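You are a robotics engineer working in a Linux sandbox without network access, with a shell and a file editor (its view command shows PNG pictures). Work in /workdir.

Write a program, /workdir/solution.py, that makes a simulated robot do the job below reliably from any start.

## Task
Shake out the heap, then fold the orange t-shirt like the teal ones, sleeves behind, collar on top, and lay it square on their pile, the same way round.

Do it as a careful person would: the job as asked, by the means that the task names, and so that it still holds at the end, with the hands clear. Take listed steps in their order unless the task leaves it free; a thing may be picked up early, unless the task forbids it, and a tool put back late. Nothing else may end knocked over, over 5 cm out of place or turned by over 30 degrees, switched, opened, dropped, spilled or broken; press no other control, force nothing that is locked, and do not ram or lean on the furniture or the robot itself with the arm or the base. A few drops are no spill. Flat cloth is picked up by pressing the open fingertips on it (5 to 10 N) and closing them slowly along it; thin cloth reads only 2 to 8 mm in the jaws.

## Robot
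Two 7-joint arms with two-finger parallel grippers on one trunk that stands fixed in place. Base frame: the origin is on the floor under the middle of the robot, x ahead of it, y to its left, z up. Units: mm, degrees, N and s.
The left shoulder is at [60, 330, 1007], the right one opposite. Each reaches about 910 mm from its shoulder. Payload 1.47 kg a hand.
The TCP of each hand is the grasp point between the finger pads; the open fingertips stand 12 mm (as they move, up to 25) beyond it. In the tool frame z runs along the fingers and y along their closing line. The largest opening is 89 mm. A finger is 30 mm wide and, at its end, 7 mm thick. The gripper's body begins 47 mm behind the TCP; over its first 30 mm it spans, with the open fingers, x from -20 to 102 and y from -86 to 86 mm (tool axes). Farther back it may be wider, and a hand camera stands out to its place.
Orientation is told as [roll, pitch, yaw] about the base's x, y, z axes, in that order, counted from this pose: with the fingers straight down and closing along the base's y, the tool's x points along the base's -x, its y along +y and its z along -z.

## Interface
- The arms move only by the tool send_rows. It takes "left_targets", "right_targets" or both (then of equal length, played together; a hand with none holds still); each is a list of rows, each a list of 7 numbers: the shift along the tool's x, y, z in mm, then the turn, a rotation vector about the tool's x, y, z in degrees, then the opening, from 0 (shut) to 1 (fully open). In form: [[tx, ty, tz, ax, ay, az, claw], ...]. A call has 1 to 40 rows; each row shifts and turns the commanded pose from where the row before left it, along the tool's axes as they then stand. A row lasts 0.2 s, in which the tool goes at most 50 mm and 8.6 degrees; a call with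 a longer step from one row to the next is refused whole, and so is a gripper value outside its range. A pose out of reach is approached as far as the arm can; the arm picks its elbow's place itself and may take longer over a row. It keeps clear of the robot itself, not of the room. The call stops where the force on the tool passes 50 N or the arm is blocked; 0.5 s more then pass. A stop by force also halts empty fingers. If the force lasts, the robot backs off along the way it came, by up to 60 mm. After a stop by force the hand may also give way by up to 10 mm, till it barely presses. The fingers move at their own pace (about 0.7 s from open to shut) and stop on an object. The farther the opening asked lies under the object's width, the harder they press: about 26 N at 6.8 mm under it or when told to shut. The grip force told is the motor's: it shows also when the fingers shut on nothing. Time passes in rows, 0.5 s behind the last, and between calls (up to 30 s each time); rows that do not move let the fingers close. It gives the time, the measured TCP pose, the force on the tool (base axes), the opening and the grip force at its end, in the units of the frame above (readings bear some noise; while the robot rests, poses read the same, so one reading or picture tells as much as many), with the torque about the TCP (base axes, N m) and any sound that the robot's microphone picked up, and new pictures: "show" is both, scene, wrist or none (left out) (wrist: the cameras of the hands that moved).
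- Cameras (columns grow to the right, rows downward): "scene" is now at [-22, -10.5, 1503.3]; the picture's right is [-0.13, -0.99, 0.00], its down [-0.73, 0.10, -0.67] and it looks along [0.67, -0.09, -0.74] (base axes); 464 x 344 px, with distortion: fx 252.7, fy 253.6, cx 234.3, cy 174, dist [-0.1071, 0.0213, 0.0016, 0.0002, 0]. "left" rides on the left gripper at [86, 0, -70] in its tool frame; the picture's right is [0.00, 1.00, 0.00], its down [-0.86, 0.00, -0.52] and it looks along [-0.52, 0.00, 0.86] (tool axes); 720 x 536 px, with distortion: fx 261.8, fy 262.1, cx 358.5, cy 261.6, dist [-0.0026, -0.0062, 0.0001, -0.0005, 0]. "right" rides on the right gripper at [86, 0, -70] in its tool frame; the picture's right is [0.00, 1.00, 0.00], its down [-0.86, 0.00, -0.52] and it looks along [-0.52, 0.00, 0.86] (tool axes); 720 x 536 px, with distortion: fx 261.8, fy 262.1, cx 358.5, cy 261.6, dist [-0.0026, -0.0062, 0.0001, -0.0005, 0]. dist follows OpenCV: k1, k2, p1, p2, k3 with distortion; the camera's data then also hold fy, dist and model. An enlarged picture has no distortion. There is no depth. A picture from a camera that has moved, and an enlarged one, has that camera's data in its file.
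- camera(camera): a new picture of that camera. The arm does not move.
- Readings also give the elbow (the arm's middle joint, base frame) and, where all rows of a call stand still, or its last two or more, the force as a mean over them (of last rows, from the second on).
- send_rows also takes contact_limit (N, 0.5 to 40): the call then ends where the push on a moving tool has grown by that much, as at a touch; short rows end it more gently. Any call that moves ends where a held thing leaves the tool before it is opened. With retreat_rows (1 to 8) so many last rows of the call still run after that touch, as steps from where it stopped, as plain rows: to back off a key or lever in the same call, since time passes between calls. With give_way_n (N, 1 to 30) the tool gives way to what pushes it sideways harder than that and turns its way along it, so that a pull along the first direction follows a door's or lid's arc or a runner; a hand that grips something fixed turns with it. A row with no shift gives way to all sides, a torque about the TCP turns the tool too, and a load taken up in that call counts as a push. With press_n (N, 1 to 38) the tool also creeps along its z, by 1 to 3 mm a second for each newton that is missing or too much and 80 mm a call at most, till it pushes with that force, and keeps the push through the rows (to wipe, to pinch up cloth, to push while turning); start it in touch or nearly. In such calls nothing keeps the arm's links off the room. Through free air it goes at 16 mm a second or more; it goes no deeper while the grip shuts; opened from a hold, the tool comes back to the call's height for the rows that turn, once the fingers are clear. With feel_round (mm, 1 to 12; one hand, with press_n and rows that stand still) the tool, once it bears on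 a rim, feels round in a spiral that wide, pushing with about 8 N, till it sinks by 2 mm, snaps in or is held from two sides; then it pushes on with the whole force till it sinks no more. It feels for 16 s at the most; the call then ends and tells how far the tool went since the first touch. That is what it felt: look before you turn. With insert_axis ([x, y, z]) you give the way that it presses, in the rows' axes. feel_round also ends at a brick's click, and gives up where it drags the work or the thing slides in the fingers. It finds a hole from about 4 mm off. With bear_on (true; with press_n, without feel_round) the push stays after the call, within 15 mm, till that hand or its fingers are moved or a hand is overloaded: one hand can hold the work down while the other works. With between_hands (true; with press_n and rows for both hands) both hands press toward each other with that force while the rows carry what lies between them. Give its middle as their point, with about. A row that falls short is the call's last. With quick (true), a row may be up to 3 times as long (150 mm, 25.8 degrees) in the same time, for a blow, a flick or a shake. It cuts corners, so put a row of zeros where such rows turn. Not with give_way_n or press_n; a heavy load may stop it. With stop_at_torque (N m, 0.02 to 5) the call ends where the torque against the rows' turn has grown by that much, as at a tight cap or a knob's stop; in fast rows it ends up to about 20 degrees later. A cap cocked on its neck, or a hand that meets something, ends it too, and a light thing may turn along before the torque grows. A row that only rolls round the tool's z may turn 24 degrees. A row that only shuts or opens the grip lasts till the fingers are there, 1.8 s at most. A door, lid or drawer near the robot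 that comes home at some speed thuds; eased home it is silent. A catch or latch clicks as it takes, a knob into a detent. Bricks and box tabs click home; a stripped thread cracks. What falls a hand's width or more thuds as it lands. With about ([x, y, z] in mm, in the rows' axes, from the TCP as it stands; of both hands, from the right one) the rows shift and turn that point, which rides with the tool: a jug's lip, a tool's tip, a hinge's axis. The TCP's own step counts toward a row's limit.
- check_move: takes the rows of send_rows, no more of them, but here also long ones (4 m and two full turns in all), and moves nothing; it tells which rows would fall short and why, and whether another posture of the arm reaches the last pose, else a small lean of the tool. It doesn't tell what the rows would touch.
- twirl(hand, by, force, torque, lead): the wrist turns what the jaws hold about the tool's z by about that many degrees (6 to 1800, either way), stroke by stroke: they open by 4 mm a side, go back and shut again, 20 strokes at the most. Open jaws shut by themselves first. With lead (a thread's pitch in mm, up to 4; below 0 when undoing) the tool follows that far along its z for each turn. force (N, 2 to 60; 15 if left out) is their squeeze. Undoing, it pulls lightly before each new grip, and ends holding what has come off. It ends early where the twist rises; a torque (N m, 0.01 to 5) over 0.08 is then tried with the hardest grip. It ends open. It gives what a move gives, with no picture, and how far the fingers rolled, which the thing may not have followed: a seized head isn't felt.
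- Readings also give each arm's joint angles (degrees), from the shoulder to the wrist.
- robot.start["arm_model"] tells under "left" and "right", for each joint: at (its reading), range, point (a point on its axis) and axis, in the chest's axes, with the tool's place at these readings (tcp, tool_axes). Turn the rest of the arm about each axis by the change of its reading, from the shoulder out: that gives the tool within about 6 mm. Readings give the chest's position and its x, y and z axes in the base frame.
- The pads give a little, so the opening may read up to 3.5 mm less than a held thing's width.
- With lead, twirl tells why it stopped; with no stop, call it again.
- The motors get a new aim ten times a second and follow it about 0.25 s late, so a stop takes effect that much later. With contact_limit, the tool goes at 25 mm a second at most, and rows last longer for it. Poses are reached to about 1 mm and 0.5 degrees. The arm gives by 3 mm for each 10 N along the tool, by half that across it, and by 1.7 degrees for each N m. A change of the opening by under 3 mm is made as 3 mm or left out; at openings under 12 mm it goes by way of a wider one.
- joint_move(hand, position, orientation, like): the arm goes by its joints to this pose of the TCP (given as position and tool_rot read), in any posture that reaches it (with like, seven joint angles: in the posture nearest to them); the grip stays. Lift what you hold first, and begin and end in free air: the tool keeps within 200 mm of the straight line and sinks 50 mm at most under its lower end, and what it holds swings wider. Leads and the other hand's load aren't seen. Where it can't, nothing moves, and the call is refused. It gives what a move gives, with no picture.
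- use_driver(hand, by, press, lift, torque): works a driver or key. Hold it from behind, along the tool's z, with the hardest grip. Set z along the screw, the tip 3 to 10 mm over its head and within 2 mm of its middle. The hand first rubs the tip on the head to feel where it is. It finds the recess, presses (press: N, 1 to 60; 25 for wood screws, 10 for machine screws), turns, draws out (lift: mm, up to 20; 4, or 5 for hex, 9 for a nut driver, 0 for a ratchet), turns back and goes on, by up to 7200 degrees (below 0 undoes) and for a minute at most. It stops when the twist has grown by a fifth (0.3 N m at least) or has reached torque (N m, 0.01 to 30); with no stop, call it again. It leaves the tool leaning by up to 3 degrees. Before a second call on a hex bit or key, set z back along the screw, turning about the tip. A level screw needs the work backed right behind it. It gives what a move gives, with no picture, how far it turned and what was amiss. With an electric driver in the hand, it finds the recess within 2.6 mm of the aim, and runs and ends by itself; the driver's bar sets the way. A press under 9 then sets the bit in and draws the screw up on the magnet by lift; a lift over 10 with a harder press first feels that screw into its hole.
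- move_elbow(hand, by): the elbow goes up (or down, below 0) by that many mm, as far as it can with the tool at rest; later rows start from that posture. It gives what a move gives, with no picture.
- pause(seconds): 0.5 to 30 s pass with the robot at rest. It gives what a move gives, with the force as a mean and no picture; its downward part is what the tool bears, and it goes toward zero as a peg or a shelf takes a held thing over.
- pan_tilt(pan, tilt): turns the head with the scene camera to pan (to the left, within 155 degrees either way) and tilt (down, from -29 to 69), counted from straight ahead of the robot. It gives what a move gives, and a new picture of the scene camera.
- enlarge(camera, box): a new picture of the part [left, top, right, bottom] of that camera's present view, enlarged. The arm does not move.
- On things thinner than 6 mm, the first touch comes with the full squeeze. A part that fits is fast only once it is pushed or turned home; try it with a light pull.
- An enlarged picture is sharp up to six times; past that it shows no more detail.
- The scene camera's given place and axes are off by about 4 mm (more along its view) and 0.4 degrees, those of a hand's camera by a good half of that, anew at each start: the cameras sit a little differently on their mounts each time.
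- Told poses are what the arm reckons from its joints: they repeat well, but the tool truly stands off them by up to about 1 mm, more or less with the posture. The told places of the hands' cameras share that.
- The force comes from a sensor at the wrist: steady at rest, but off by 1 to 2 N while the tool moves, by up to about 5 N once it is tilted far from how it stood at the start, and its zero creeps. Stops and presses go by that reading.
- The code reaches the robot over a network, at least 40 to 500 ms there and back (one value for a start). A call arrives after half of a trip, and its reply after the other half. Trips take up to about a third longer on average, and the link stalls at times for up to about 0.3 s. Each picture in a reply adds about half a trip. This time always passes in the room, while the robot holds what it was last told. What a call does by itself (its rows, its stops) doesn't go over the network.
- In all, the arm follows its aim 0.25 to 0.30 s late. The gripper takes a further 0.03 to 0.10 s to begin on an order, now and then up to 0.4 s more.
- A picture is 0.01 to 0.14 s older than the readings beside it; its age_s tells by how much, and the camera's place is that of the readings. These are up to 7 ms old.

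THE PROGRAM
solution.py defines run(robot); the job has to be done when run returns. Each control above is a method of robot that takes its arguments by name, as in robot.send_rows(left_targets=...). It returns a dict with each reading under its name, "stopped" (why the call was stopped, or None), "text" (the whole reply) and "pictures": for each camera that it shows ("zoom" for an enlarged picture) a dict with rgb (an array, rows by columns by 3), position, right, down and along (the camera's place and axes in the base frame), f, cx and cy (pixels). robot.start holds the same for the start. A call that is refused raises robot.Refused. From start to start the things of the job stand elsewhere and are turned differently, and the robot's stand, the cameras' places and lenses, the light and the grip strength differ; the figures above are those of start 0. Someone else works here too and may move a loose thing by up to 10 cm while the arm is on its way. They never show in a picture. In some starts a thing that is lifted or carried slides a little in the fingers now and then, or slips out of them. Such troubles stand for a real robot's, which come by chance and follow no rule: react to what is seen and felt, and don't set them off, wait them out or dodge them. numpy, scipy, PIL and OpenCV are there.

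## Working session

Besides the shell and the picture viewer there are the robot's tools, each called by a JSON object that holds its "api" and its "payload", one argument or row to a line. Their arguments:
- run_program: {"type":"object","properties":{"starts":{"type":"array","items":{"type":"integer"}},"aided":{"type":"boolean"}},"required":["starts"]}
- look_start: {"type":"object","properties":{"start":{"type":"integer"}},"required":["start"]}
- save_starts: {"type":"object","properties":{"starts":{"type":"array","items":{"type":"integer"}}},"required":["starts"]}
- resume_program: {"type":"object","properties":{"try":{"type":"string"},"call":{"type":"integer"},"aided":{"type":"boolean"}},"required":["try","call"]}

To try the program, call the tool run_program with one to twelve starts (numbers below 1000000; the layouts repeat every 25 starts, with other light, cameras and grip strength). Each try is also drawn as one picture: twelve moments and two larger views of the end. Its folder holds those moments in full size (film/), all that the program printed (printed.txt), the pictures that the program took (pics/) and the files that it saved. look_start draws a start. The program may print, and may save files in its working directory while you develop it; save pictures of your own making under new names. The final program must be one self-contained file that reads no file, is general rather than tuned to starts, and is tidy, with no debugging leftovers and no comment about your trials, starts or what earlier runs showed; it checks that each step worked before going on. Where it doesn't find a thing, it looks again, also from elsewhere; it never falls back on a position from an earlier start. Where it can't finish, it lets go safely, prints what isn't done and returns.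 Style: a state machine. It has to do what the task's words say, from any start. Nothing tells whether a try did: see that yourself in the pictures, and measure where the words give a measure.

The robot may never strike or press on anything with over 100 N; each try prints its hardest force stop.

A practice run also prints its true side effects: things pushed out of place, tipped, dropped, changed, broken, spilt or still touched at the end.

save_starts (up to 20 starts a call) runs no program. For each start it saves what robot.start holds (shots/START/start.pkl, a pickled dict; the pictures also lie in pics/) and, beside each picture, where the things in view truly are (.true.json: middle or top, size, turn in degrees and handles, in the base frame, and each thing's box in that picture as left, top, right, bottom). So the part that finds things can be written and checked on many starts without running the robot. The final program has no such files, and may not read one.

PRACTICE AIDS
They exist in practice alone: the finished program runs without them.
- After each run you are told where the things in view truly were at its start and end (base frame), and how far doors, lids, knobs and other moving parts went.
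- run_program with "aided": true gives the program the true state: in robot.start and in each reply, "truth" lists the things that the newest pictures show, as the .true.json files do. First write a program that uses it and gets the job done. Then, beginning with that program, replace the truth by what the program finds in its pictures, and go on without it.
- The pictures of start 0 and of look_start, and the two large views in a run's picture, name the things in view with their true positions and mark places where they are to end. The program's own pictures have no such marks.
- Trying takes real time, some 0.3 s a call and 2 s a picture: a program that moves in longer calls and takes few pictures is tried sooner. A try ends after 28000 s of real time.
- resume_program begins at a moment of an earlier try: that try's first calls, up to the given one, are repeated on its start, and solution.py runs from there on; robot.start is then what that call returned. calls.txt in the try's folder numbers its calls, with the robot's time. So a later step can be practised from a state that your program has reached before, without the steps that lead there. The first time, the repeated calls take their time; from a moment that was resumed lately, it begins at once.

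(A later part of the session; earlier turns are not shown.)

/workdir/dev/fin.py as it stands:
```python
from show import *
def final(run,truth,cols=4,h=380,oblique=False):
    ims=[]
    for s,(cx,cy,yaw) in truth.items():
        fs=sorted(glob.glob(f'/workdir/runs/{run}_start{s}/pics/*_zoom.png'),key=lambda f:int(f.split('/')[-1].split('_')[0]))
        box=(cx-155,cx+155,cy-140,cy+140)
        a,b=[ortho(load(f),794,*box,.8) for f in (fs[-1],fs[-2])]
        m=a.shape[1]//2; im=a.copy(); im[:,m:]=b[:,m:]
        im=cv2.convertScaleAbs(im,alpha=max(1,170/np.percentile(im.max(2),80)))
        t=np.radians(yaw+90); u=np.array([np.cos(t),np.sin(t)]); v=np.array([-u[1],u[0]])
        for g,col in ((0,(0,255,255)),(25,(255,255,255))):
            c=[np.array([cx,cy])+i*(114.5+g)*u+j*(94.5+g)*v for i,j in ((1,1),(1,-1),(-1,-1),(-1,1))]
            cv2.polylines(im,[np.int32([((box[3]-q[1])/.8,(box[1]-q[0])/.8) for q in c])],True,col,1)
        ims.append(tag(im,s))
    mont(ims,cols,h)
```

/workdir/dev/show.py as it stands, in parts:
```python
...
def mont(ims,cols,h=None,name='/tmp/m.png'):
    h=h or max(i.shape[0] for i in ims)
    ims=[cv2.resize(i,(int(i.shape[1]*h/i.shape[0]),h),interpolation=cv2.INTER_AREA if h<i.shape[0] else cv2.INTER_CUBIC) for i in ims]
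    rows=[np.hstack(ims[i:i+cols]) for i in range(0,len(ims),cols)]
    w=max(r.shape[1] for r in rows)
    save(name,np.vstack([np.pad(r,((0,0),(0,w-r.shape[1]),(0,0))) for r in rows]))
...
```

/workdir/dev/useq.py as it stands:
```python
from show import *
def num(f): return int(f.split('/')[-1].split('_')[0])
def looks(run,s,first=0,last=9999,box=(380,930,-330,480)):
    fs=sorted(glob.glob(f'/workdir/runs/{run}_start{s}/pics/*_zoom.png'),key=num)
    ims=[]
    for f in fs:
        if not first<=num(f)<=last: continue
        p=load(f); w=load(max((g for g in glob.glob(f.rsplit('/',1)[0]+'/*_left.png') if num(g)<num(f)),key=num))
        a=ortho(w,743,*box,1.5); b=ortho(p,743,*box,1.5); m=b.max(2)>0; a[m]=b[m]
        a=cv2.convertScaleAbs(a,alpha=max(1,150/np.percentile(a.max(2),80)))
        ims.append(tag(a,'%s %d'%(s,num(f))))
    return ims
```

{"api": "run_program", "payload": {
  "starts": [31024,52000,41301,68877,90403,12354,77780,23456,84532,39958,60109,15235]
}}

```text
start 31024: the program ran to its end; ended at 257 s after 108 calls; force stops 0; side effects: none; picture: runs/042_start31024/film.png
truly, at the start (base frame, mm): orange t-shirt middle [635.0, -59.0, 772.0], its own corners (two of the hem, then the upper outer ends) [[714.0, -54.0, 741.0], [642.0, -63.0, 741.0], [586.0, 39.0, 741.0], [690.0, -136.0, 741.0]], the middle of its top edge [551.0, -37.0, 745.0], 20% lying open; folded teal t-shirt middle [634.0, 354.0, 771.0], turned -89.0 degrees; folded teal t-shirt middle [645.0, 345.0, 750.0], turned -92.0 degrees
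truly, at the end (base frame, mm): orange t-shirt middle [623.0, 352.0, 800.0], its own corners (two of the hem, then the upper outer ends) [[688.0, 381.0, 784.0], [667.0, 340.0, 783.0], [643.0, 349.0, 800.0], [661.0, 360.0, 802.0]], the middle of its top edge [746.0, 356.0, 783.0], 27% lying open; folded teal t-shirt middle [634.0, 354.0, 771.0], turned -89.0 degrees; folded teal t-shirt middle [645.0, 345.0, 750.0], turned -92.0 degrees; washing basket middle [849.0, -328.0, 780.0], turned -161.0 degrees
The shirt lies folded on the pile, within 12 mm of its edges.

start 52000: the program ran to its end; ended at 252 s after 93 calls; force stops 0; side effects: none; picture: runs/042_start52000/film.png
truly, at the start (base frame, mm): orange t-shirt middle [641.0, -41.0, 772.0], its own corners (two of the hem, then the upper outer ends) [[562.0, -45.0, 741.0], [634.0, -36.0, 741.0], [690.0, -139.0, 741.0], [586.0, 36.0, 741.0]], the middle of its top edge [725.0, -63.0, 745.0], 21% lying open; folded teal t-shirt middle [623.0, 356.0, 771.0], turned -92.0 degrees; folded teal t-shirt middle [633.0, 345.0, 750.0], turned -95.0 degrees
truly, at the end (base frame, mm): orange t-shirt middle [616.0, 356.0, 800.0], its own corners (two of the hem, then the upper outer ends) [[677.0, 387.0, 790.0], [677.0, 300.0, 789.0], [668.0, 339.0, 783.0], [645.0, 348.0, 783.0]], the middle of its top edge [731.0, 356.0, 783.0], 28% lying open; folded teal t-shirt middle [623.0, 356.0, 771.0], turned -92.0 degrees; washing basket middle [828.0, -340.0, 780.0], turned -168.0 degrees; folded teal t-shirt middle [633.0, 345.0, 750.0], turned -95.0 degrees
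The shirt lies folded on the pile, within 10 mm of its edges.

start 41301: the program ran to its end; ended at 399 s after 164 calls; force stops 0; side effects: none; picture: runs/042_start41301/film.png
truly, at the start (base frame, mm): orange t-shirt middle [635.0, -59.0, 772.0], its own corners (two of the hem, then the upper outer ends) [[714.0, -54.0, 741.0], [642.0, -63.0, 741.0], [586.0, 39.0, 741.0], [690.0, -136.0, 741.0]], the middle of its top edge [551.0, -37.0, 745.0], 20% lying open; folded teal t-shirt middle [612.0, 356.0, 771.0], turned -86.0 degrees; folded teal t-shirt middle [626.0, 351.0, 750.0], turned -89.0 degrees
truly, at the end (base frame, mm): orange t-shirt middle [602.0, 355.0, 801.0], its own corners (two of the hem, then the upper outer ends) [[677.0, 428.0, 783.0], [659.0, 331.0, 790.0], [618.0, 336.0, 821.0], [621.0, 343.0, 803.0]], the middle of its top edge [717.0, 366.0, 783.0], 28% lying open; folded teal t-shirt middle [612.0, 356.0, 771.0], turned -86.0 degrees; folded teal t-shirt middle [626.0, 351.0, 750.0], turned -89.0 degrees; washing basket middle [871.0, -318.0, 780.0], turned 176.0 degrees
The shirt lies folded on the pile, within 8 mm of its edges.

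start 68877: the program ran to its end; ended at 892 s after 347 calls; force stops 0; side effects: none; picture: runs/042_start68877/film.png
truly, at the start (base frame, mm): orange t-shirt middle [635.0, -59.0, 772.0], its own corners (two of the hem, then the upper outer ends) [[714.0, -55.0, 741.0], [642.0, -64.0, 741.0], [586.0, 39.0, 741.0], [690.0, -136.0, 741.0]], the middle of its top edge [551.0, -37.0, 745.0], 20% lying open
truly, at the end (base frame, mm): orange t-shirt middle [633.0, 314.0, 799.0], its own corners (two of the hem, then the upper outer ends) [[669.0, 352.0, 791.0], [679.0, 275.0, 789.0], [690.0, 301.0, 792.0], [672.0, 328.0, 789.0]], the middle of its top edge [755.0, 339.0, 785.0], 29% lying open; folded teal t-shirt middle [644.0, 318.0, 771.0], turned -81.0 degrees; folded teal t-shirt middle [657.0, 324.0, 750.0], turned -81.0 degrees; washing basket middle [893.0, -334.0, 780.0], turned -171.0 degrees
inspect: the shirt on the pile is not smooth
inspect: a part of the shirt sticks out
The shirt lies folded on the pile, within 12 mm of its edges.

start 90403: the program ran to its end; ended at 261 s after 108 calls; force stops 0; side effects: none; picture: runs/042_start90403/film.png
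truly, at the start (base frame, mm): orange t-shirt middle [635.0, -59.0, 772.0], its own corners (two of the hem, then the upper outer ends) [[714.0, -55.0, 741.0], [642.0, -64.0, 741.0], [586.0, 39.0, 741.0], [690.0, -136.0, 741.0]], the middle of its top edge [551.0, -37.0, 745.0], 20% lying open
truly, at the end (base frame, mm): orange t-shirt middle [611.0, 359.0, 799.0], its own corners (two of the hem, then the upper outer ends) [[695.0, 435.0, 783.0], [668.0, 329.0, 789.0], [656.0, 353.0, 793.0], [643.0, 358.0, 787.0]], the middle of its top edge [727.0, 357.0, 783.0], 28% lying open; folded teal t-shirt middle [619.0, 355.0, 771.0], turned -89.0 degrees; washing basket middle [828.0, -339.0, 780.0], turned 179.0 degrees; folded teal t-shirt middle [630.0, 347.0, 750.0], turned -92.0 degrees
The shirt lies folded on the pile, within 14 mm of its edges.

start 12354: the program ran to its end; ended at 295 s after 119 calls; force stops 0; side effects: none; picture: runs/042_start12354/film.png
truly, at the start (base frame, mm): orange t-shirt middle [635.0, -59.0, 772.0], its own corners (two of the hem, then the upper outer ends) [[714.0, -54.0, 741.0], [642.0, -63.0, 741.0], [586.0, 39.0, 741.0], [690.0, -136.0, 741.0]], the middle of its top edge [551.0, -37.0, 745.0], 20% lying open; folded teal t-shirt middle [642.0, 356.0, 771.0], turned -87.0 degrees; folded teal t-shirt middle [653.0, 349.0, 750.0], turned -90.0 degrees
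truly, at the end (base frame, mm): orange t-shirt middle [630.0, 343.0, 799.0], its own corners (two of the hem, then the upper outer ends) [[691.0, 371.0, 783.0], [674.0, 311.0, 795.0], [687.0, 337.0, 789.0], [661.0, 349.0, 794.0]], the middle of its top edge [746.0, 341.0, 783.0], 29% lying open; folded teal t-shirt middle [639.0, 344.0, 771.0], turned -93.0 degrees; folded teal t-shirt middle [651.0, 340.0, 750.0], turned -92.0 degrees; washing basket middle [834.0, -362.0, 780.0], turned -177.0 degrees
The shirt lies folded on the pile, within 11 mm of its edges.

start 77780: the program ran to its end; ended at 210 s after 93 calls; force stops 0; side effects: none; picture: runs/042_start77780/film.png
truly, at the start (base frame, mm): orange t-shirt middle [641.0, -41.0, 772.0], its own corners (two of the hem, then the upper outer ends) [[562.0, -45.0, 741.0], [634.0, -36.0, 741.0], [690.0, -139.0, 741.0], [586.0, 36.0, 741.0]], the middle of its top edge [725.0, -63.0, 745.0], 21% lying open
truly, at the end (base frame, mm): orange t-shirt middle [621.0, 359.0, 800.0], its own corners (two of the hem, then the upper outer ends) [[683.0, 417.0, 791.0], [662.0, 330.0, 785.0], [663.0, 356.0, 783.0], [649.0, 376.0, 795.0]], the middle of its top edge [744.0, 359.0, 783.0], 28% lying open; folded teal t-shirt middle [635.0, 356.0, 771.0], turned -88.0 degrees; folded teal t-shirt middle [646.0, 348.0, 750.0], turned -91.0 degrees; washing basket middle [850.0, -337.0, 780.0], turned -175.0 degrees
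The shirt lies folded on the pile, within 9 mm of its edges.

start 23456: the program ran to its end; ended at 262 s after 108 calls; force stops 0; side effects: none; picture: runs/042_start23456/film.png
truly, at the start (base frame, mm): orange t-shirt middle [635.0, -59.0, 772.0], its own corners (two of the hem, then the upper outer ends) [[714.0, -54.0, 741.0], [642.0, -63.0, 741.0], [586.0, 39.0, 741.0], [690.0, -136.0, 741.0]], the middle of its top edge [551.0, -37.0, 745.0], 20% lying open; folded teal t-shirt middle [639.0, 356.0, 771.0], turned -92.0 degrees; folded teal t-shirt middle [649.0, 345.0, 750.0], turned -95.0 degrees
truly, at the end (base frame, mm): orange t-shirt middle [630.0, 359.0, 800.0], its own corners (two of the hem, then the upper outer ends) [[706.0, 401.0, 787.0], [692.0, 333.0, 788.0], [662.0, 365.0, 798.0], [654.0, 353.0, 815.0]], the middle of its top edge [748.0, 354.0, 785.0], 27% lying open; folded teal t-shirt middle [639.0, 356.0, 771.0], turned -92.0 degrees; folded teal t-shirt middle [649.0, 345.0, 750.0], turned -95.0 degrees; washing basket middle [878.0, -361.0, 780.0], turned -176.0 degrees
The shirt lies folded on the pile, within 8 mm of its edges.

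start 84532: the program ran to its end; ended at 220 s after 93 calls; force stops 0; side effects: none; picture: runs/042_start84532/film.png
truly, at the start (base frame, mm): orange t-shirt middle [641.0, -41.0, 772.0], its own corners (two of the hem, then the upper outer ends) [[562.0, -45.0, 741.0], [634.0, -36.0, 741.0], [690.0, -139.0, 741.0], [586.0, 36.0, 741.0]], the middle of its top edge [725.0, -63.0, 745.0], 21% lying open; folded teal t-shirt middle [633.0, 353.0, 771.0], turned -91.0 degrees; folded teal t-shirt middle [643.0, 344.0, 750.0], turned -94.0 degrees
truly, at the end (base frame, mm): orange t-shirt middle [619.0, 353.0, 799.0], its own corners (two of the hem, then the upper outer ends) [[671.0, 407.0, 787.0], [672.0, 328.0, 786.0], [669.0, 330.0, 790.0], [656.0, 359.0, 792.0]], the middle of its top edge [738.0, 345.0, 785.0], 27% lying open; folded teal t-shirt middle [633.0, 353.0, 771.0], turned -91.0 degrees; folded teal t-shirt middle [643.0, 344.0, 750.0], turned -94.0 degrees; washing basket middle [890.0, -333.0, 780.0], turned -177.0 degrees
The shirt lies folded on the pile, within 8 mm of its edges.

start 39958: the program ran to its end; ended at 552 s after 208 calls; force stops 0; side effects: none; picture: runs/042_start39958/film.png
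truly, at the start (base frame, mm): orange t-shirt middle [641.0, -41.0, 772.0], its own corners (two of the hem, then the upper outer ends) [[562.0, -45.0, 741.0], [634.0, -36.0, 741.0], [690.0, -139.0, 741.0], [586.0, 36.0, 741.0]], the middle of its top edge [725.0, -63.0, 745.0], 21% lying open
truly, at the end (base frame, mm): orange t-shirt middle [605.0, 352.0, 798.0], its own corners (two of the hem, then the upper outer ends) [[681.0, 374.0, 791.0], [685.0, 297.0, 792.0], [641.0, 329.0, 796.0], [638.0, 358.0, 789.0]], the middle of its top edge [711.0, 330.0, 783.0], 28% lying open; folded teal t-shirt middle [605.0, 353.0, 771.0], turned -97.0 degrees; folded teal t-shirt middle [614.0, 338.0, 750.0], turned -100.0 degrees; washing basket middle [917.0, -344.0, 780.0], turned 180.0 degrees
inspect: the shirt is not square on the pile (18 mm off)
The shirt lies folded on the pile, within 12 mm of its edges.

start 60109: the program ran to its end; ended at 308 s after 107 calls; force stops 0; side effects: none; picture: runs/042_start60109/film.png
truly, at the start (base frame, mm): orange t-shirt middle [635.0, -59.0, 772.0], its own corners (two of the hem, then the upper outer ends) [[714.0, -54.0, 741.0], [642.0, -63.0, 741.0], [586.0, 39.0, 741.0], [690.0, -136.0, 741.0]], the middle of its top edge [551.0, -37.0, 745.0], 20% lying open
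truly, at the end (base frame, mm): orange t-shirt middle [618.0, 360.0, 801.0], its own corners (two of the hem, then the upper outer ends) [[697.0, 418.0, 790.0], [656.0, 322.0, 784.0], [641.0, 351.0, 802.0], [647.0, 353.0, 817.0]], the middle of its top edge [737.0, 357.0, 785.0], 27% lying open; folded teal t-shirt middle [633.0, 357.0, 771.0], turned -92.0 degrees; folded teal t-shirt middle [644.0, 347.0, 750.0], turned -94.0 degrees; washing basket middle [866.0, -357.0, 780.0], turned 178.0 degrees
The shirt lies folded on the pile, within 8 mm of its edges.

start 15235: the program ran to its end; ended at 259 s after 106 calls; force stops 0; side effects: none; picture: runs/042_start15235/film.png
truly, at the start (base frame, mm): orange t-shirt middle [641.0, -41.0, 772.0], its own corners (two of the hem, then the upper outer ends) [[562.0, -45.0, 741.0], [634.0, -36.0, 741.0], [690.0, -139.0, 741.0], [586.0, 36.0, 741.0]], the middle of its top edge [725.0, -63.0, 745.0], 21% lying open; folded teal t-shirt middle [634.0, 354.0, 771.0], turned -86.0 degrees; folded teal t-shirt middle [647.0, 349.0, 750.0], turned -89.0 degrees
truly, at the end (base frame, mm): orange t-shirt middle [624.0, 346.0, 800.0], its own corners (two of the hem, then the upper outer ends) [[695.0, 376.0, 790.0], [664.0, 326.0, 783.0], [654.0, 337.0, 790.0], [660.0, 343.0, 793.0]], the middle of its top edge [737.0, 339.0, 783.0], 28% lying open; folded teal t-shirt middle [632.0, 344.0, 771.0], turned -91.0 degrees; folded teal t-shirt middle [644.0, 342.0, 750.0], turned -91.0 degrees; washing basket middle [905.0, -336.0, 780.0], turned -170.0 degrees
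The shirt lies folded on the pile, within 10 mm of its edges.
```

```bash
cd /workdir/dev; python3 -c "
from fin import *
final('042',{31024:(634,354,-89),52000:(623,356,-92),41301:(612,356,-86),68877:(644,318,-81),90403:(619,355,-89),12354:(639,344,-93),77780:(635,356,-88),23456:(639,356,-92),84532:(633,353,-91),39958:(605,353,-97),60109:(633,357,-92),15235:(632,344,-91)})"
```

```text
(no output)
```

View /tmp/m.png

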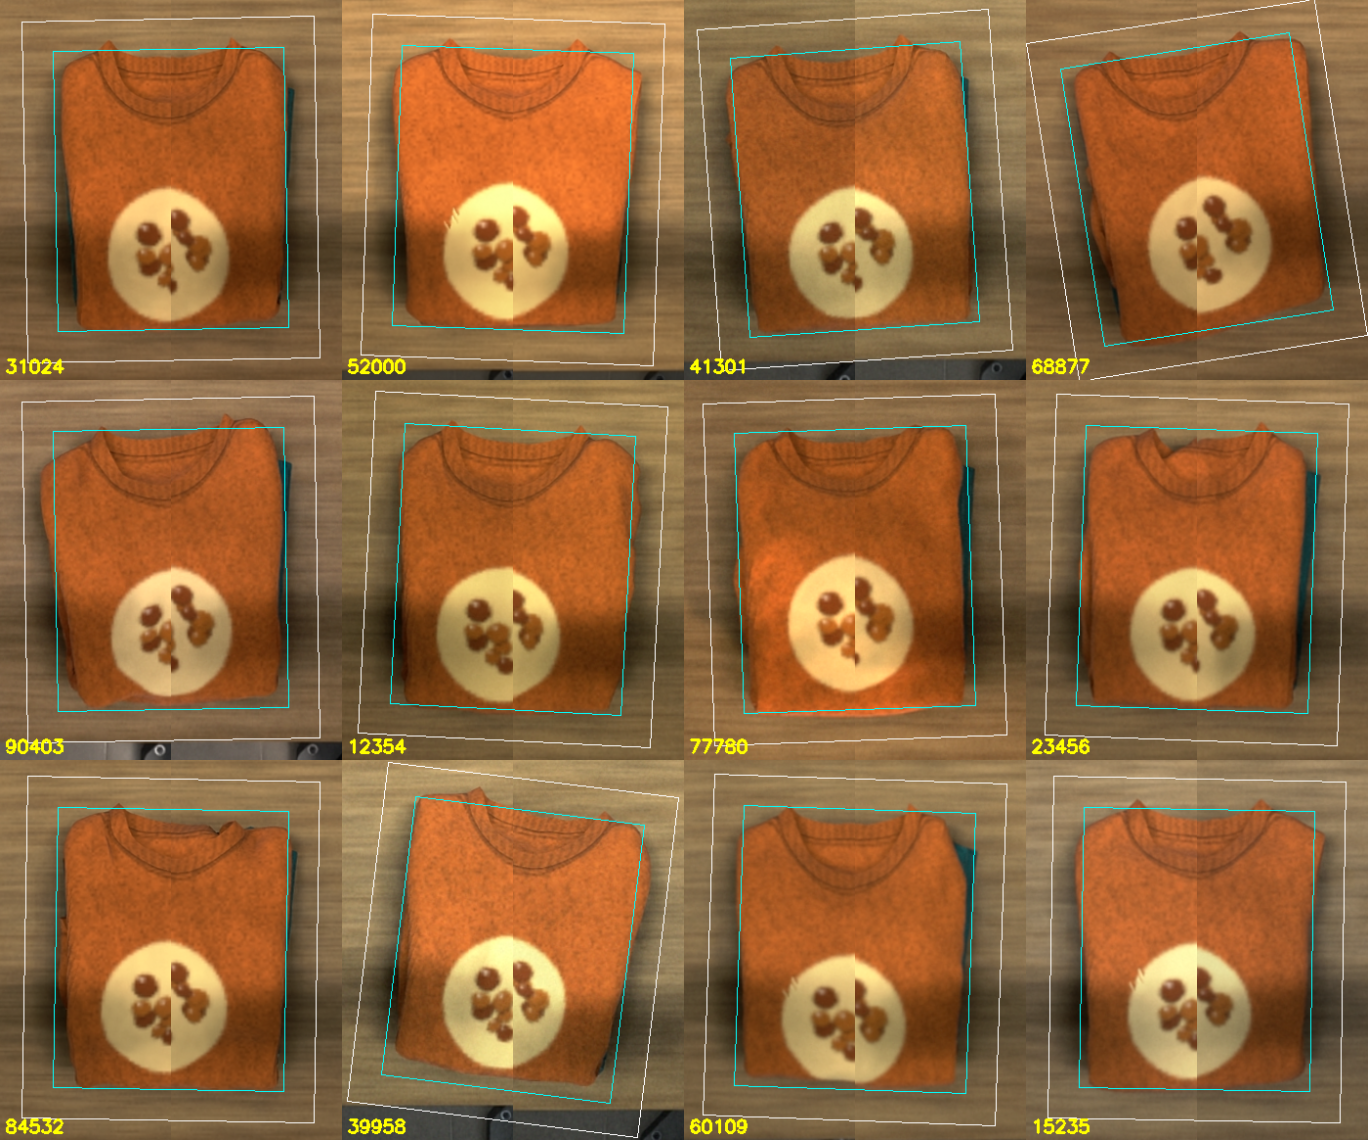

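{"api": "run_program", "payload": {
  "starts": [480011,512362,733413,905514,266640,158816,347892,621118,874569,199995,430271,555547]
}}

```text
start 480011: the program ran to its end; ended at 283 s after 120 calls; force stops 0; side effects: none; picture: runs/043_start480011/film.png
truly, at the start (base frame, mm): orange t-shirt middle [635.0, -59.0, 772.0], its own corners (two of the hem, then the upper outer ends) [[714.0, -55.0, 741.0], [642.0, -64.0, 741.0], [586.0, 39.0, 741.0], [690.0, -136.0, 741.0]], the middle of its top edge [551.0, -37.0, 745.0], 20% lying open
truly, at the end (base frame, mm): orange t-shirt middle [625.0, 342.0, 800.0], its own corners (two of the hem, then the upper outer ends) [[690.0, 375.0, 794.0], [652.0, 325.0, 787.0], [655.0, 298.0, 804.0], [661.0, 334.0, 786.0]], the middle of its top edge [744.0, 334.0, 783.0], 28% lying open; folded teal t-shirt middle [643.0, 344.0, 771.0], turned -93.0 degrees; folded teal t-shirt middle [655.0, 340.0, 750.0], turned -93.0 degrees; washing basket middle [914.0, -349.0, 780.0], turned -172.0 degrees
The shirt lies folded on the pile, within 8 mm of its edges.

start 512362: the program ran to its end; ended at 752 s after 307 calls; force stops 0; side effects: none; picture: runs/043_start512362/film.png
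truly, at the start (base frame, mm): orange t-shirt middle [641.0, -41.0, 772.0], its own corners (two of the hem, then the upper outer ends) [[562.0, -45.0, 741.0], [634.0, -36.0, 741.0], [690.0, -139.0, 741.0], [586.0, 36.0, 741.0]], the middle of its top edge [725.0, -63.0, 745.0], 21% lying open; folded teal t-shirt middle [642.0, 355.0, 771.0], turned -87.0 degrees; folded teal t-shirt middle [653.0, 349.0, 750.0], turned -90.0 degrees
truly, at the end (base frame, mm): orange t-shirt middle [627.0, 345.0, 801.0], its own corners (two of the hem, then the upper outer ends) [[703.0, 394.0, 788.0], [693.0, 339.0, 787.0], [654.0, 378.0, 798.0], [668.0, 362.0, 803.0]], the middle of its top edge [744.0, 337.0, 783.0], 26% lying open; folded teal t-shirt middle [639.0, 344.0, 771.0], turned -93.0 degrees; folded teal t-shirt middle [651.0, 341.0, 750.0], turned -92.0 degrees; washing basket middle [874.0, -324.0, 780.0], turned 174.0 degrees
inspect: the shirt is not square on the pile (20 mm off)
shake_out: the shirt has been moved
shake_out: the shirt has been moved
shake_out: the shirt has been moved
The shirt lies folded on the pile, within 10 mm of its edges.

start 733413: the program ran to its end; ended at 303 s after 120 calls; force stops 0; side effects: none; picture: runs/043_start733413/film.png
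truly, at the start (base frame, mm): orange t-shirt middle [635.0, -59.0, 772.0], its own corners (two of the hem, then the upper outer ends) [[714.0, -55.0, 741.0], [642.0, -64.0, 741.0], [586.0, 39.0, 741.0], [690.0, -136.0, 741.0]], the middle of its top edge [551.0, -37.0, 745.0], 20% lying open; folded teal t-shirt middle [655.0, 352.0, 771.0], turned -86.0 degrees; folded teal t-shirt middle [669.0, 347.0, 750.0], turned -89.0 degrees
truly, at the end (base frame, mm): orange t-shirt middle [639.0, 326.0, 800.0], its own corners (two of the hem, then the upper outer ends) [[721.0, 348.0, 783.0], [676.0, 296.0, 786.0], [664.0, 279.0, 810.0], [683.0, 351.0, 793.0]], the middle of its top edge [753.0, 310.0, 783.0], 27% lying open; folded teal t-shirt middle [649.0, 329.0, 771.0], turned -95.0 degrees; folded teal t-shirt middle [661.0, 324.0, 750.0], turned -95.0 degrees; washing basket middle [878.0, -359.0, 780.0], turned 176.0 degrees
The shirt lies folded on the pile, within 12 mm of its edges.

start 905514: the program ran to its end; ended at 991 s after 420 calls; force stops 0; side effects: none; picture: runs/043_start905514/film.png
truly, at the start (base frame, mm): orange t-shirt middle [641.0, -41.0, 772.0], its own corners (two of the hem, then the upper outer ends) [[562.0, -45.0, 741.0], [634.0, -36.0, 741.0], [690.0, -139.0, 741.0], [586.0, 36.0, 741.0]], the middle of its top edge [725.0, -63.0, 745.0], 21% lying open; folded teal t-shirt middle [668.0, 350.0, 771.0], turned -75.0 degrees; folded teal t-shirt middle [681.0, 352.0, 750.0], turned -78.0 degrees
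truly, at the end (base frame, mm): orange t-shirt middle [656.0, 314.0, 800.0], its own corners (two of the hem, then the upper outer ends) [[703.0, 346.0, 789.0], [703.0, 279.0, 793.0], [696.0, 314.0, 788.0], [683.0, 329.0, 783.0]], the middle of its top edge [773.0, 320.0, 783.0], 28% lying open; folded teal t-shirt middle [665.0, 317.0, 771.0], turned -88.0 degrees; folded teal t-shirt middle [680.0, 318.0, 750.0], turned -88.0 degrees; washing basket middle [855.0, -368.0, 780.0], turned 177.0 degrees
inspect: the shirt is not square on the pile (18 mm off)
inspect: the shirt on the pile is not smooth
The shirt lies folded on the pile, within 8 mm of its edges.

start 266640: the program ran to its end; ended at 246 s after 105 calls; force stops 0; side effects: none; picture: runs/043_start266640/film.png
truly, at the start (base frame, mm): orange t-shirt middle [641.0, -41.0, 772.0], its own corners (two of the hem, then the upper outer ends) [[562.0, -45.0, 741.0], [634.0, -36.0, 741.0], [690.0, -139.0, 741.0], [586.0, 36.0, 741.0]], the middle of its top edge [725.0, -63.0, 745.0], 21% lying open
truly, at the end (base frame, mm): orange t-shirt middle [626.0, 341.0, 799.0], its own corners (two of the hem, then the upper outer ends) [[685.0, 368.0, 790.0], [681.0, 321.0, 786.0], [652.0, 334.0, 783.0], [664.0, 362.0, 784.0]], the middle of its top edge [749.0, 330.0, 783.0], 28% lying open; folded teal t-shirt middle [638.0, 342.0, 771.0], turned -93.0 degrees; folded teal t-shirt middle [650.0, 338.0, 750.0], turned -93.0 degrees; washing basket middle [921.0, -363.0, 780.0], turned -179.0 degrees
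The shirt lies folded on the pile, within 8 mm of its edges.

start 158816: the program ran to its end; ended at 313 s after 120 calls; force stops 0; side effects: none; picture: runs/043_start158816/film.png
truly, at the start (base frame, mm): orange t-shirt middle [635.0, -59.0, 772.0], its own corners (two of the hem, then the upper outer ends) [[714.0, -54.0, 741.0], [642.0, -63.0, 741.0], [586.0, 39.0, 741.0], [690.0, -136.0, 741.0]], the middle of its top edge [551.0, -37.0, 745.0], 20% lying open
truly, at the end (base frame, mm): orange t-shirt middle [627.0, 339.0, 801.0], its own corners (two of the hem, then the upper outer ends) [[646.0, 371.0, 799.0], [685.0, 315.0, 787.0], [674.0, 320.0, 783.0], [662.0, 348.0, 801.0]], the middle of its top edge [753.0, 337.0, 783.0], 28% lying open; folded teal t-shirt middle [640.0, 347.0, 771.0], turned -92.0 degrees; washing basket middle [832.0, -339.0, 780.0], turned -179.0 degrees; folded teal t-shirt middle [652.0, 345.0, 750.0], turned -91.0 degrees
The shirt lies folded on the pile, within 8 mm of its edges.

start 347892: the program ran to its end; ended at 781 s after 284 calls; force stops 0; side effects: none; picture: runs/043_start347892/film.png
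truly, at the start (base frame, mm): orange t-shirt middle [635.0, -59.0, 772.0], its own corners (two of the hem, then the upper outer ends) [[714.0, -54.0, 741.0], [642.0, -63.0, 741.0], [586.0, 39.0, 741.0], [690.0, -136.0, 741.0]], the middle of its top edge [551.0, -37.0, 745.0], 20% lying open; folded teal t-shirt middle [642.0, 356.0, 771.0], turned -87.0 degrees; folded teal t-shirt middle [653.0, 349.0, 750.0], turned -90.0 degrees
truly, at the end (base frame, mm): orange t-shirt middle [631.0, 337.0, 799.0], its own corners (two of the hem, then the upper outer ends) [[685.0, 357.0, 785.0], [690.0, 303.0, 785.0], [676.0, 294.0, 803.0], [672.0, 345.0, 791.0]], the middle of its top edge [751.0, 329.0, 782.0], 29% lying open; folded teal t-shirt middle [639.0, 343.0, 771.0], turned -93.0 degrees; folded teal t-shirt middle [651.0, 340.0, 750.0], turned -93.0 degrees; washing basket middle [924.0, -351.0, 780.0], turned 171.0 degrees
inspect: the shirt is not square on the pile (26 mm off)
The shirt lies folded on the pile, within 16 mm of its edges.

start 621118: the program ran to its end; ended at 883 s after 340 calls; force stops 3, the hardest at 50 N; side effects: none; picture: runs/043_start621118/film.png
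truly, at the start (base frame, mm): orange t-shirt middle [635.0, -59.0, 772.0], its own corners (two of the hem, then the upper outer ends) [[714.0, -55.0, 741.0], [642.0, -64.0, 741.0], [586.0, 39.0, 741.0], [690.0, -136.0, 741.0]], the middle of its top edge [551.0, -37.0, 745.0], 20% lying open; folded teal t-shirt middle [642.0, 355.0, 771.0], turned -87.0 degrees; folded teal t-shirt middle [653.0, 349.0, 750.0], turned -90.0 degrees; washing basket middle [888.0, -316.0, 780.0], turned 174.0 degrees
truly, at the end (base frame, mm): orange t-shirt middle [628.0, 345.0, 801.0], its own corners (two of the hem, then the upper outer ends) [[673.0, 358.0, 788.0], [657.0, 329.0, 783.0], [673.0, 329.0, 791.0], [652.0, 344.0, 794.0]], the middle of its top edge [742.0, 338.0, 783.0], 27% lying open; folded teal t-shirt middle [639.0, 344.0, 771.0], turned -92.0 degrees; folded teal t-shirt middle [651.0, 341.0, 750.0], turned -92.0 degrees; washing basket middle [889.0, -327.0, 780.0], turned 179.0 degrees
inspect: the shirt is not square on the pile (22 mm off)
spread: stopped in row 3 (right hand): the force on the tool passed its limit at 50 N (the readings are from after the stop); the commanded pose is now the measured one
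spread: stopped in row 3 (right hand): the force on the tool passed its limit at 50 N (the readings are from after the stop); the commanded pose is now the measured one
spread: stopped in row 4 (right hand): the force on the tool passed its limit at 50 N (the readings are from after the stop); the commanded pose is now the measured one
The shirt lies folded on the pile, within 10 mm of its edges.

start 874569: the program ran to its end; ended at 245 s after 105 calls; force stops 0; side effects: none; picture: runs/043_start874569/film.png
truly, at the start (base frame, mm): orange t-shirt middle [635.0, -109.0, 772.0], its own corners (two of the hem, then the upper outer ends) [[714.0, -105.0, 741.0], [642.0, -114.0, 741.0], [586.0, -11.0, 741.0], [690.0, -186.0, 741.0]], the middle of its top edge [551.0, -87.0, 745.0], 20% lying open; folded teal t-shirt middle [634.0, 303.0, 771.0], turned -86.0 degrees; folded teal t-shirt middle [648.0, 298.0, 750.0], turned -89.0 degrees
truly, at the end (base frame, mm): orange t-shirt middle [630.0, 305.0, 799.0], its own corners (two of the hem, then the upper outer ends) [[718.0, 370.0, 784.0], [693.0, 298.0, 787.0], [659.0, 314.0, 795.0], [657.0, 300.0, 810.0]], the middle of its top edge [747.0, 315.0, 782.0], 27% lying open; folded teal t-shirt middle [634.0, 303.0, 771.0], turned -86.0 degrees; folded teal t-shirt middle [648.0, 298.0, 750.0], turned -89.0 degrees; washing basket middle [882.0, -393.0, 780.0], turned -179.0 degrees
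The shirt lies folded on the pile, within 10 mm of its edges.

start 199995: the program ran to its end; ended at 259 s after 104 calls; force stops 0; side effects: none; picture: runs/043_start199995/film.png
truly, at the start (base frame, mm): orange t-shirt middle [641.0, -41.0, 772.0], its own corners (two of the hem, then the upper outer ends) [[562.0, -45.0, 741.0], [634.0, -36.0, 741.0], [690.0, -139.0, 741.0], [586.0, 36.0, 741.0]], the middle of its top edge [725.0, -63.0, 745.0], 21% lying open; folded teal t-shirt middle [642.0, 356.0, 771.0], turned -87.0 degrees; folded teal t-shirt middle [653.0, 349.0, 750.0], turned -90.0 degrees
truly, at the end (base frame, mm): orange t-shirt middle [629.0, 342.0, 799.0], its own corners (two of the hem, then the upper outer ends) [[698.0, 404.0, 785.0], [683.0, 325.0, 794.0], [659.0, 340.0, 788.0], [664.0, 362.0, 796.0]], the middle of its top edge [747.0, 334.0, 783.0], 28% lying open; folded teal t-shirt middle [638.0, 343.0, 771.0], turned -93.0 degrees; folded teal t-shirt middle [650.0, 339.0, 750.0], turned -93.0 degrees; washing basket middle [913.0, -343.0, 780.0], turned -177.0 degrees
The shirt lies folded on the pile, within 7 mm of its edges.

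start 430271: the program ran to its end; ended at 560 s after 235 calls; force stops 0; side effects: none; picture: runs/043_start430271/film.png
truly, at the start (base frame, mm): orange t-shirt middle [635.0, -59.0, 772.0], its own corners (two of the hem, then the upper outer ends) [[714.0, -54.0, 741.0], [642.0, -63.0, 741.0], [586.0, 39.0, 741.0], [690.0, -136.0, 741.0]], the middle of its top edge [551.0, -37.0, 745.0], 20% lying open
truly, at the end (base frame, mm): orange t-shirt middle [630.0, 346.0, 798.0], its own corners (two of the hem, then the upper outer ends) [[684.0, 374.0, 795.0], [686.0, 331.0, 794.0], [675.0, 346.0, 801.0], [669.0, 359.0, 782.0]], the middle of its top edge [749.0, 340.0, 783.0], 30% lying open; folded teal t-shirt middle [639.0, 344.0, 771.0], turned -92.0 degrees; washing basket middle [819.0, -356.0, 780.0], turned 178.0 degrees; folded teal t-shirt middle [651.0, 341.0, 750.0], turned -92.0 degrees
inspect: the shirt on the pile is not smooth
The shirt lies folded on the pile, within 12 mm of its edges.

start 555547: the program ran to its end; ended at 244 s after 106 calls; force stops 0; side effects: none; picture: runs/043_start555547/film.png
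truly, at the start (base frame, mm): orange t-shirt middle [641.0, -41.0, 772.0], its own corners (two of the hem, then the upper outer ends) [[562.0, -45.0, 741.0], [634.0, -36.0, 741.0], [690.0, -139.0, 741.0], [586.0, 36.0, 741.0]], the middle of its top edge [725.0, -63.0, 745.0], 21% lying open; washing basket middle [838.0, -330.0, 780.0], turned 180.0 degrees
truly, at the end (base frame, mm): orange t-shirt middle [646.0, 318.0, 799.0], its own corners (two of the hem, then the upper outer ends) [[712.0, 351.0, 784.0], [696.0, 297.0, 784.0], [696.0, 292.0, 799.0], [679.0, 342.0, 804.0]], the middle of its top edge [761.0, 304.0, 783.0], 27% lying open; folded teal t-shirt middle [660.0, 319.0, 771.0], turned -92.0 degrees; washing basket middle [838.0, -330.0, 780.0], turned 180.0 degrees; folded teal t-shirt middle [673.0, 316.0, 750.0], turned -92.0 degrees
The shirt lies folded on the pile, within 16 mm of its edges.
```

```bash
cd /workdir/dev; python3 -c "
from fin import *
final('043',{480011:(643,344,-93),512362:(639,344,-93),733413:(649,329,-95),905514:(665,317,-88),266640:(638,342,-93),158816:(640,347,-92),347892:(639,343,-93),621118:(639,344,-92),874569:(634,303,-86),199995:(638,343,-93),430271:(639,344,-92),555547:(660,319,-92)})"; cp /tmp/m.png /tmp/m2.png; python3 -c "
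from useq import *
mont(looks('043',621118,140,box=(380,980,-450,400)),6,205)"; ls ../runs/043_start621118/pics | grep png | tr '\n' ' '
```

```text
000_left.png 000_right.png 000_scene.png 004_left.png 005_zoom.png 006_left.png 008_zoom.png 026_left.png 027_zoom.png 030_right.png 036_left.png 046_scene.png 053_left.png 054_zoom.png 055_left.png 055_right.png 066_scene.png 073_left.png 074_zoom.png 075_left.png 075_right.png 086_scene.png 092_left.png 093_zoom.png 095_left.png 095_right.png 106_left.png 107_zoom.png 108_left.png 108_right.png 119_left.png 120_zoom.png 125_left.png 126_zoom.png 127_left.png 129_zoom.png 132_left.png 133_zoom.png 134_left.png 134_right.png 146_left.png 147_zoom.png 148_left.png 149_zoom.png 150_left.png 151_zoom.png 154_left.png 173_left.png 174_zoom.png 175_left.png 175_right.png 183_scene.png 188_left.png 189_zoom.png 190_left.png 190_right.png 199_scene.png 204_left.png 205_zoom.png 206_left.png 206_right.png 214_scene.png 219_left.png 220_zoom.png 221_left.png 221_right.png 229_scene.png 234_left.png 235_zoom.png 236_left.png 236_right.png 244_left.png 245_zoom.png 246_left.png 246_right.png 254_left.png 255_zoom.png 256_left.png 256_right.png 264_left.png 265_zoom.png 266_left.png 267_zoom.png 270_left.png 288_left.png 289_zoom.png 290_left.png 290_right.png 298_scene.png 303_left.png 304_zoom.png 305_left.png 305_right.png 312_scene.png 317_left.png 318_zoom.png 319_left.png 319_right.png 326_scene.png 331_left.png 332_zoom.png 333_left.png 333_right.png 342_scene.png 347_left.png 348_zoom.png 349_left.png 349_right.png 359_left.png 360_zoom.png 361_left.png 361_right.png 370_left.png 371_zoom.png 372_left.png 372_right.png 382_left.png 383_zoom.png 384_left.png 385_zoom.png 
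```

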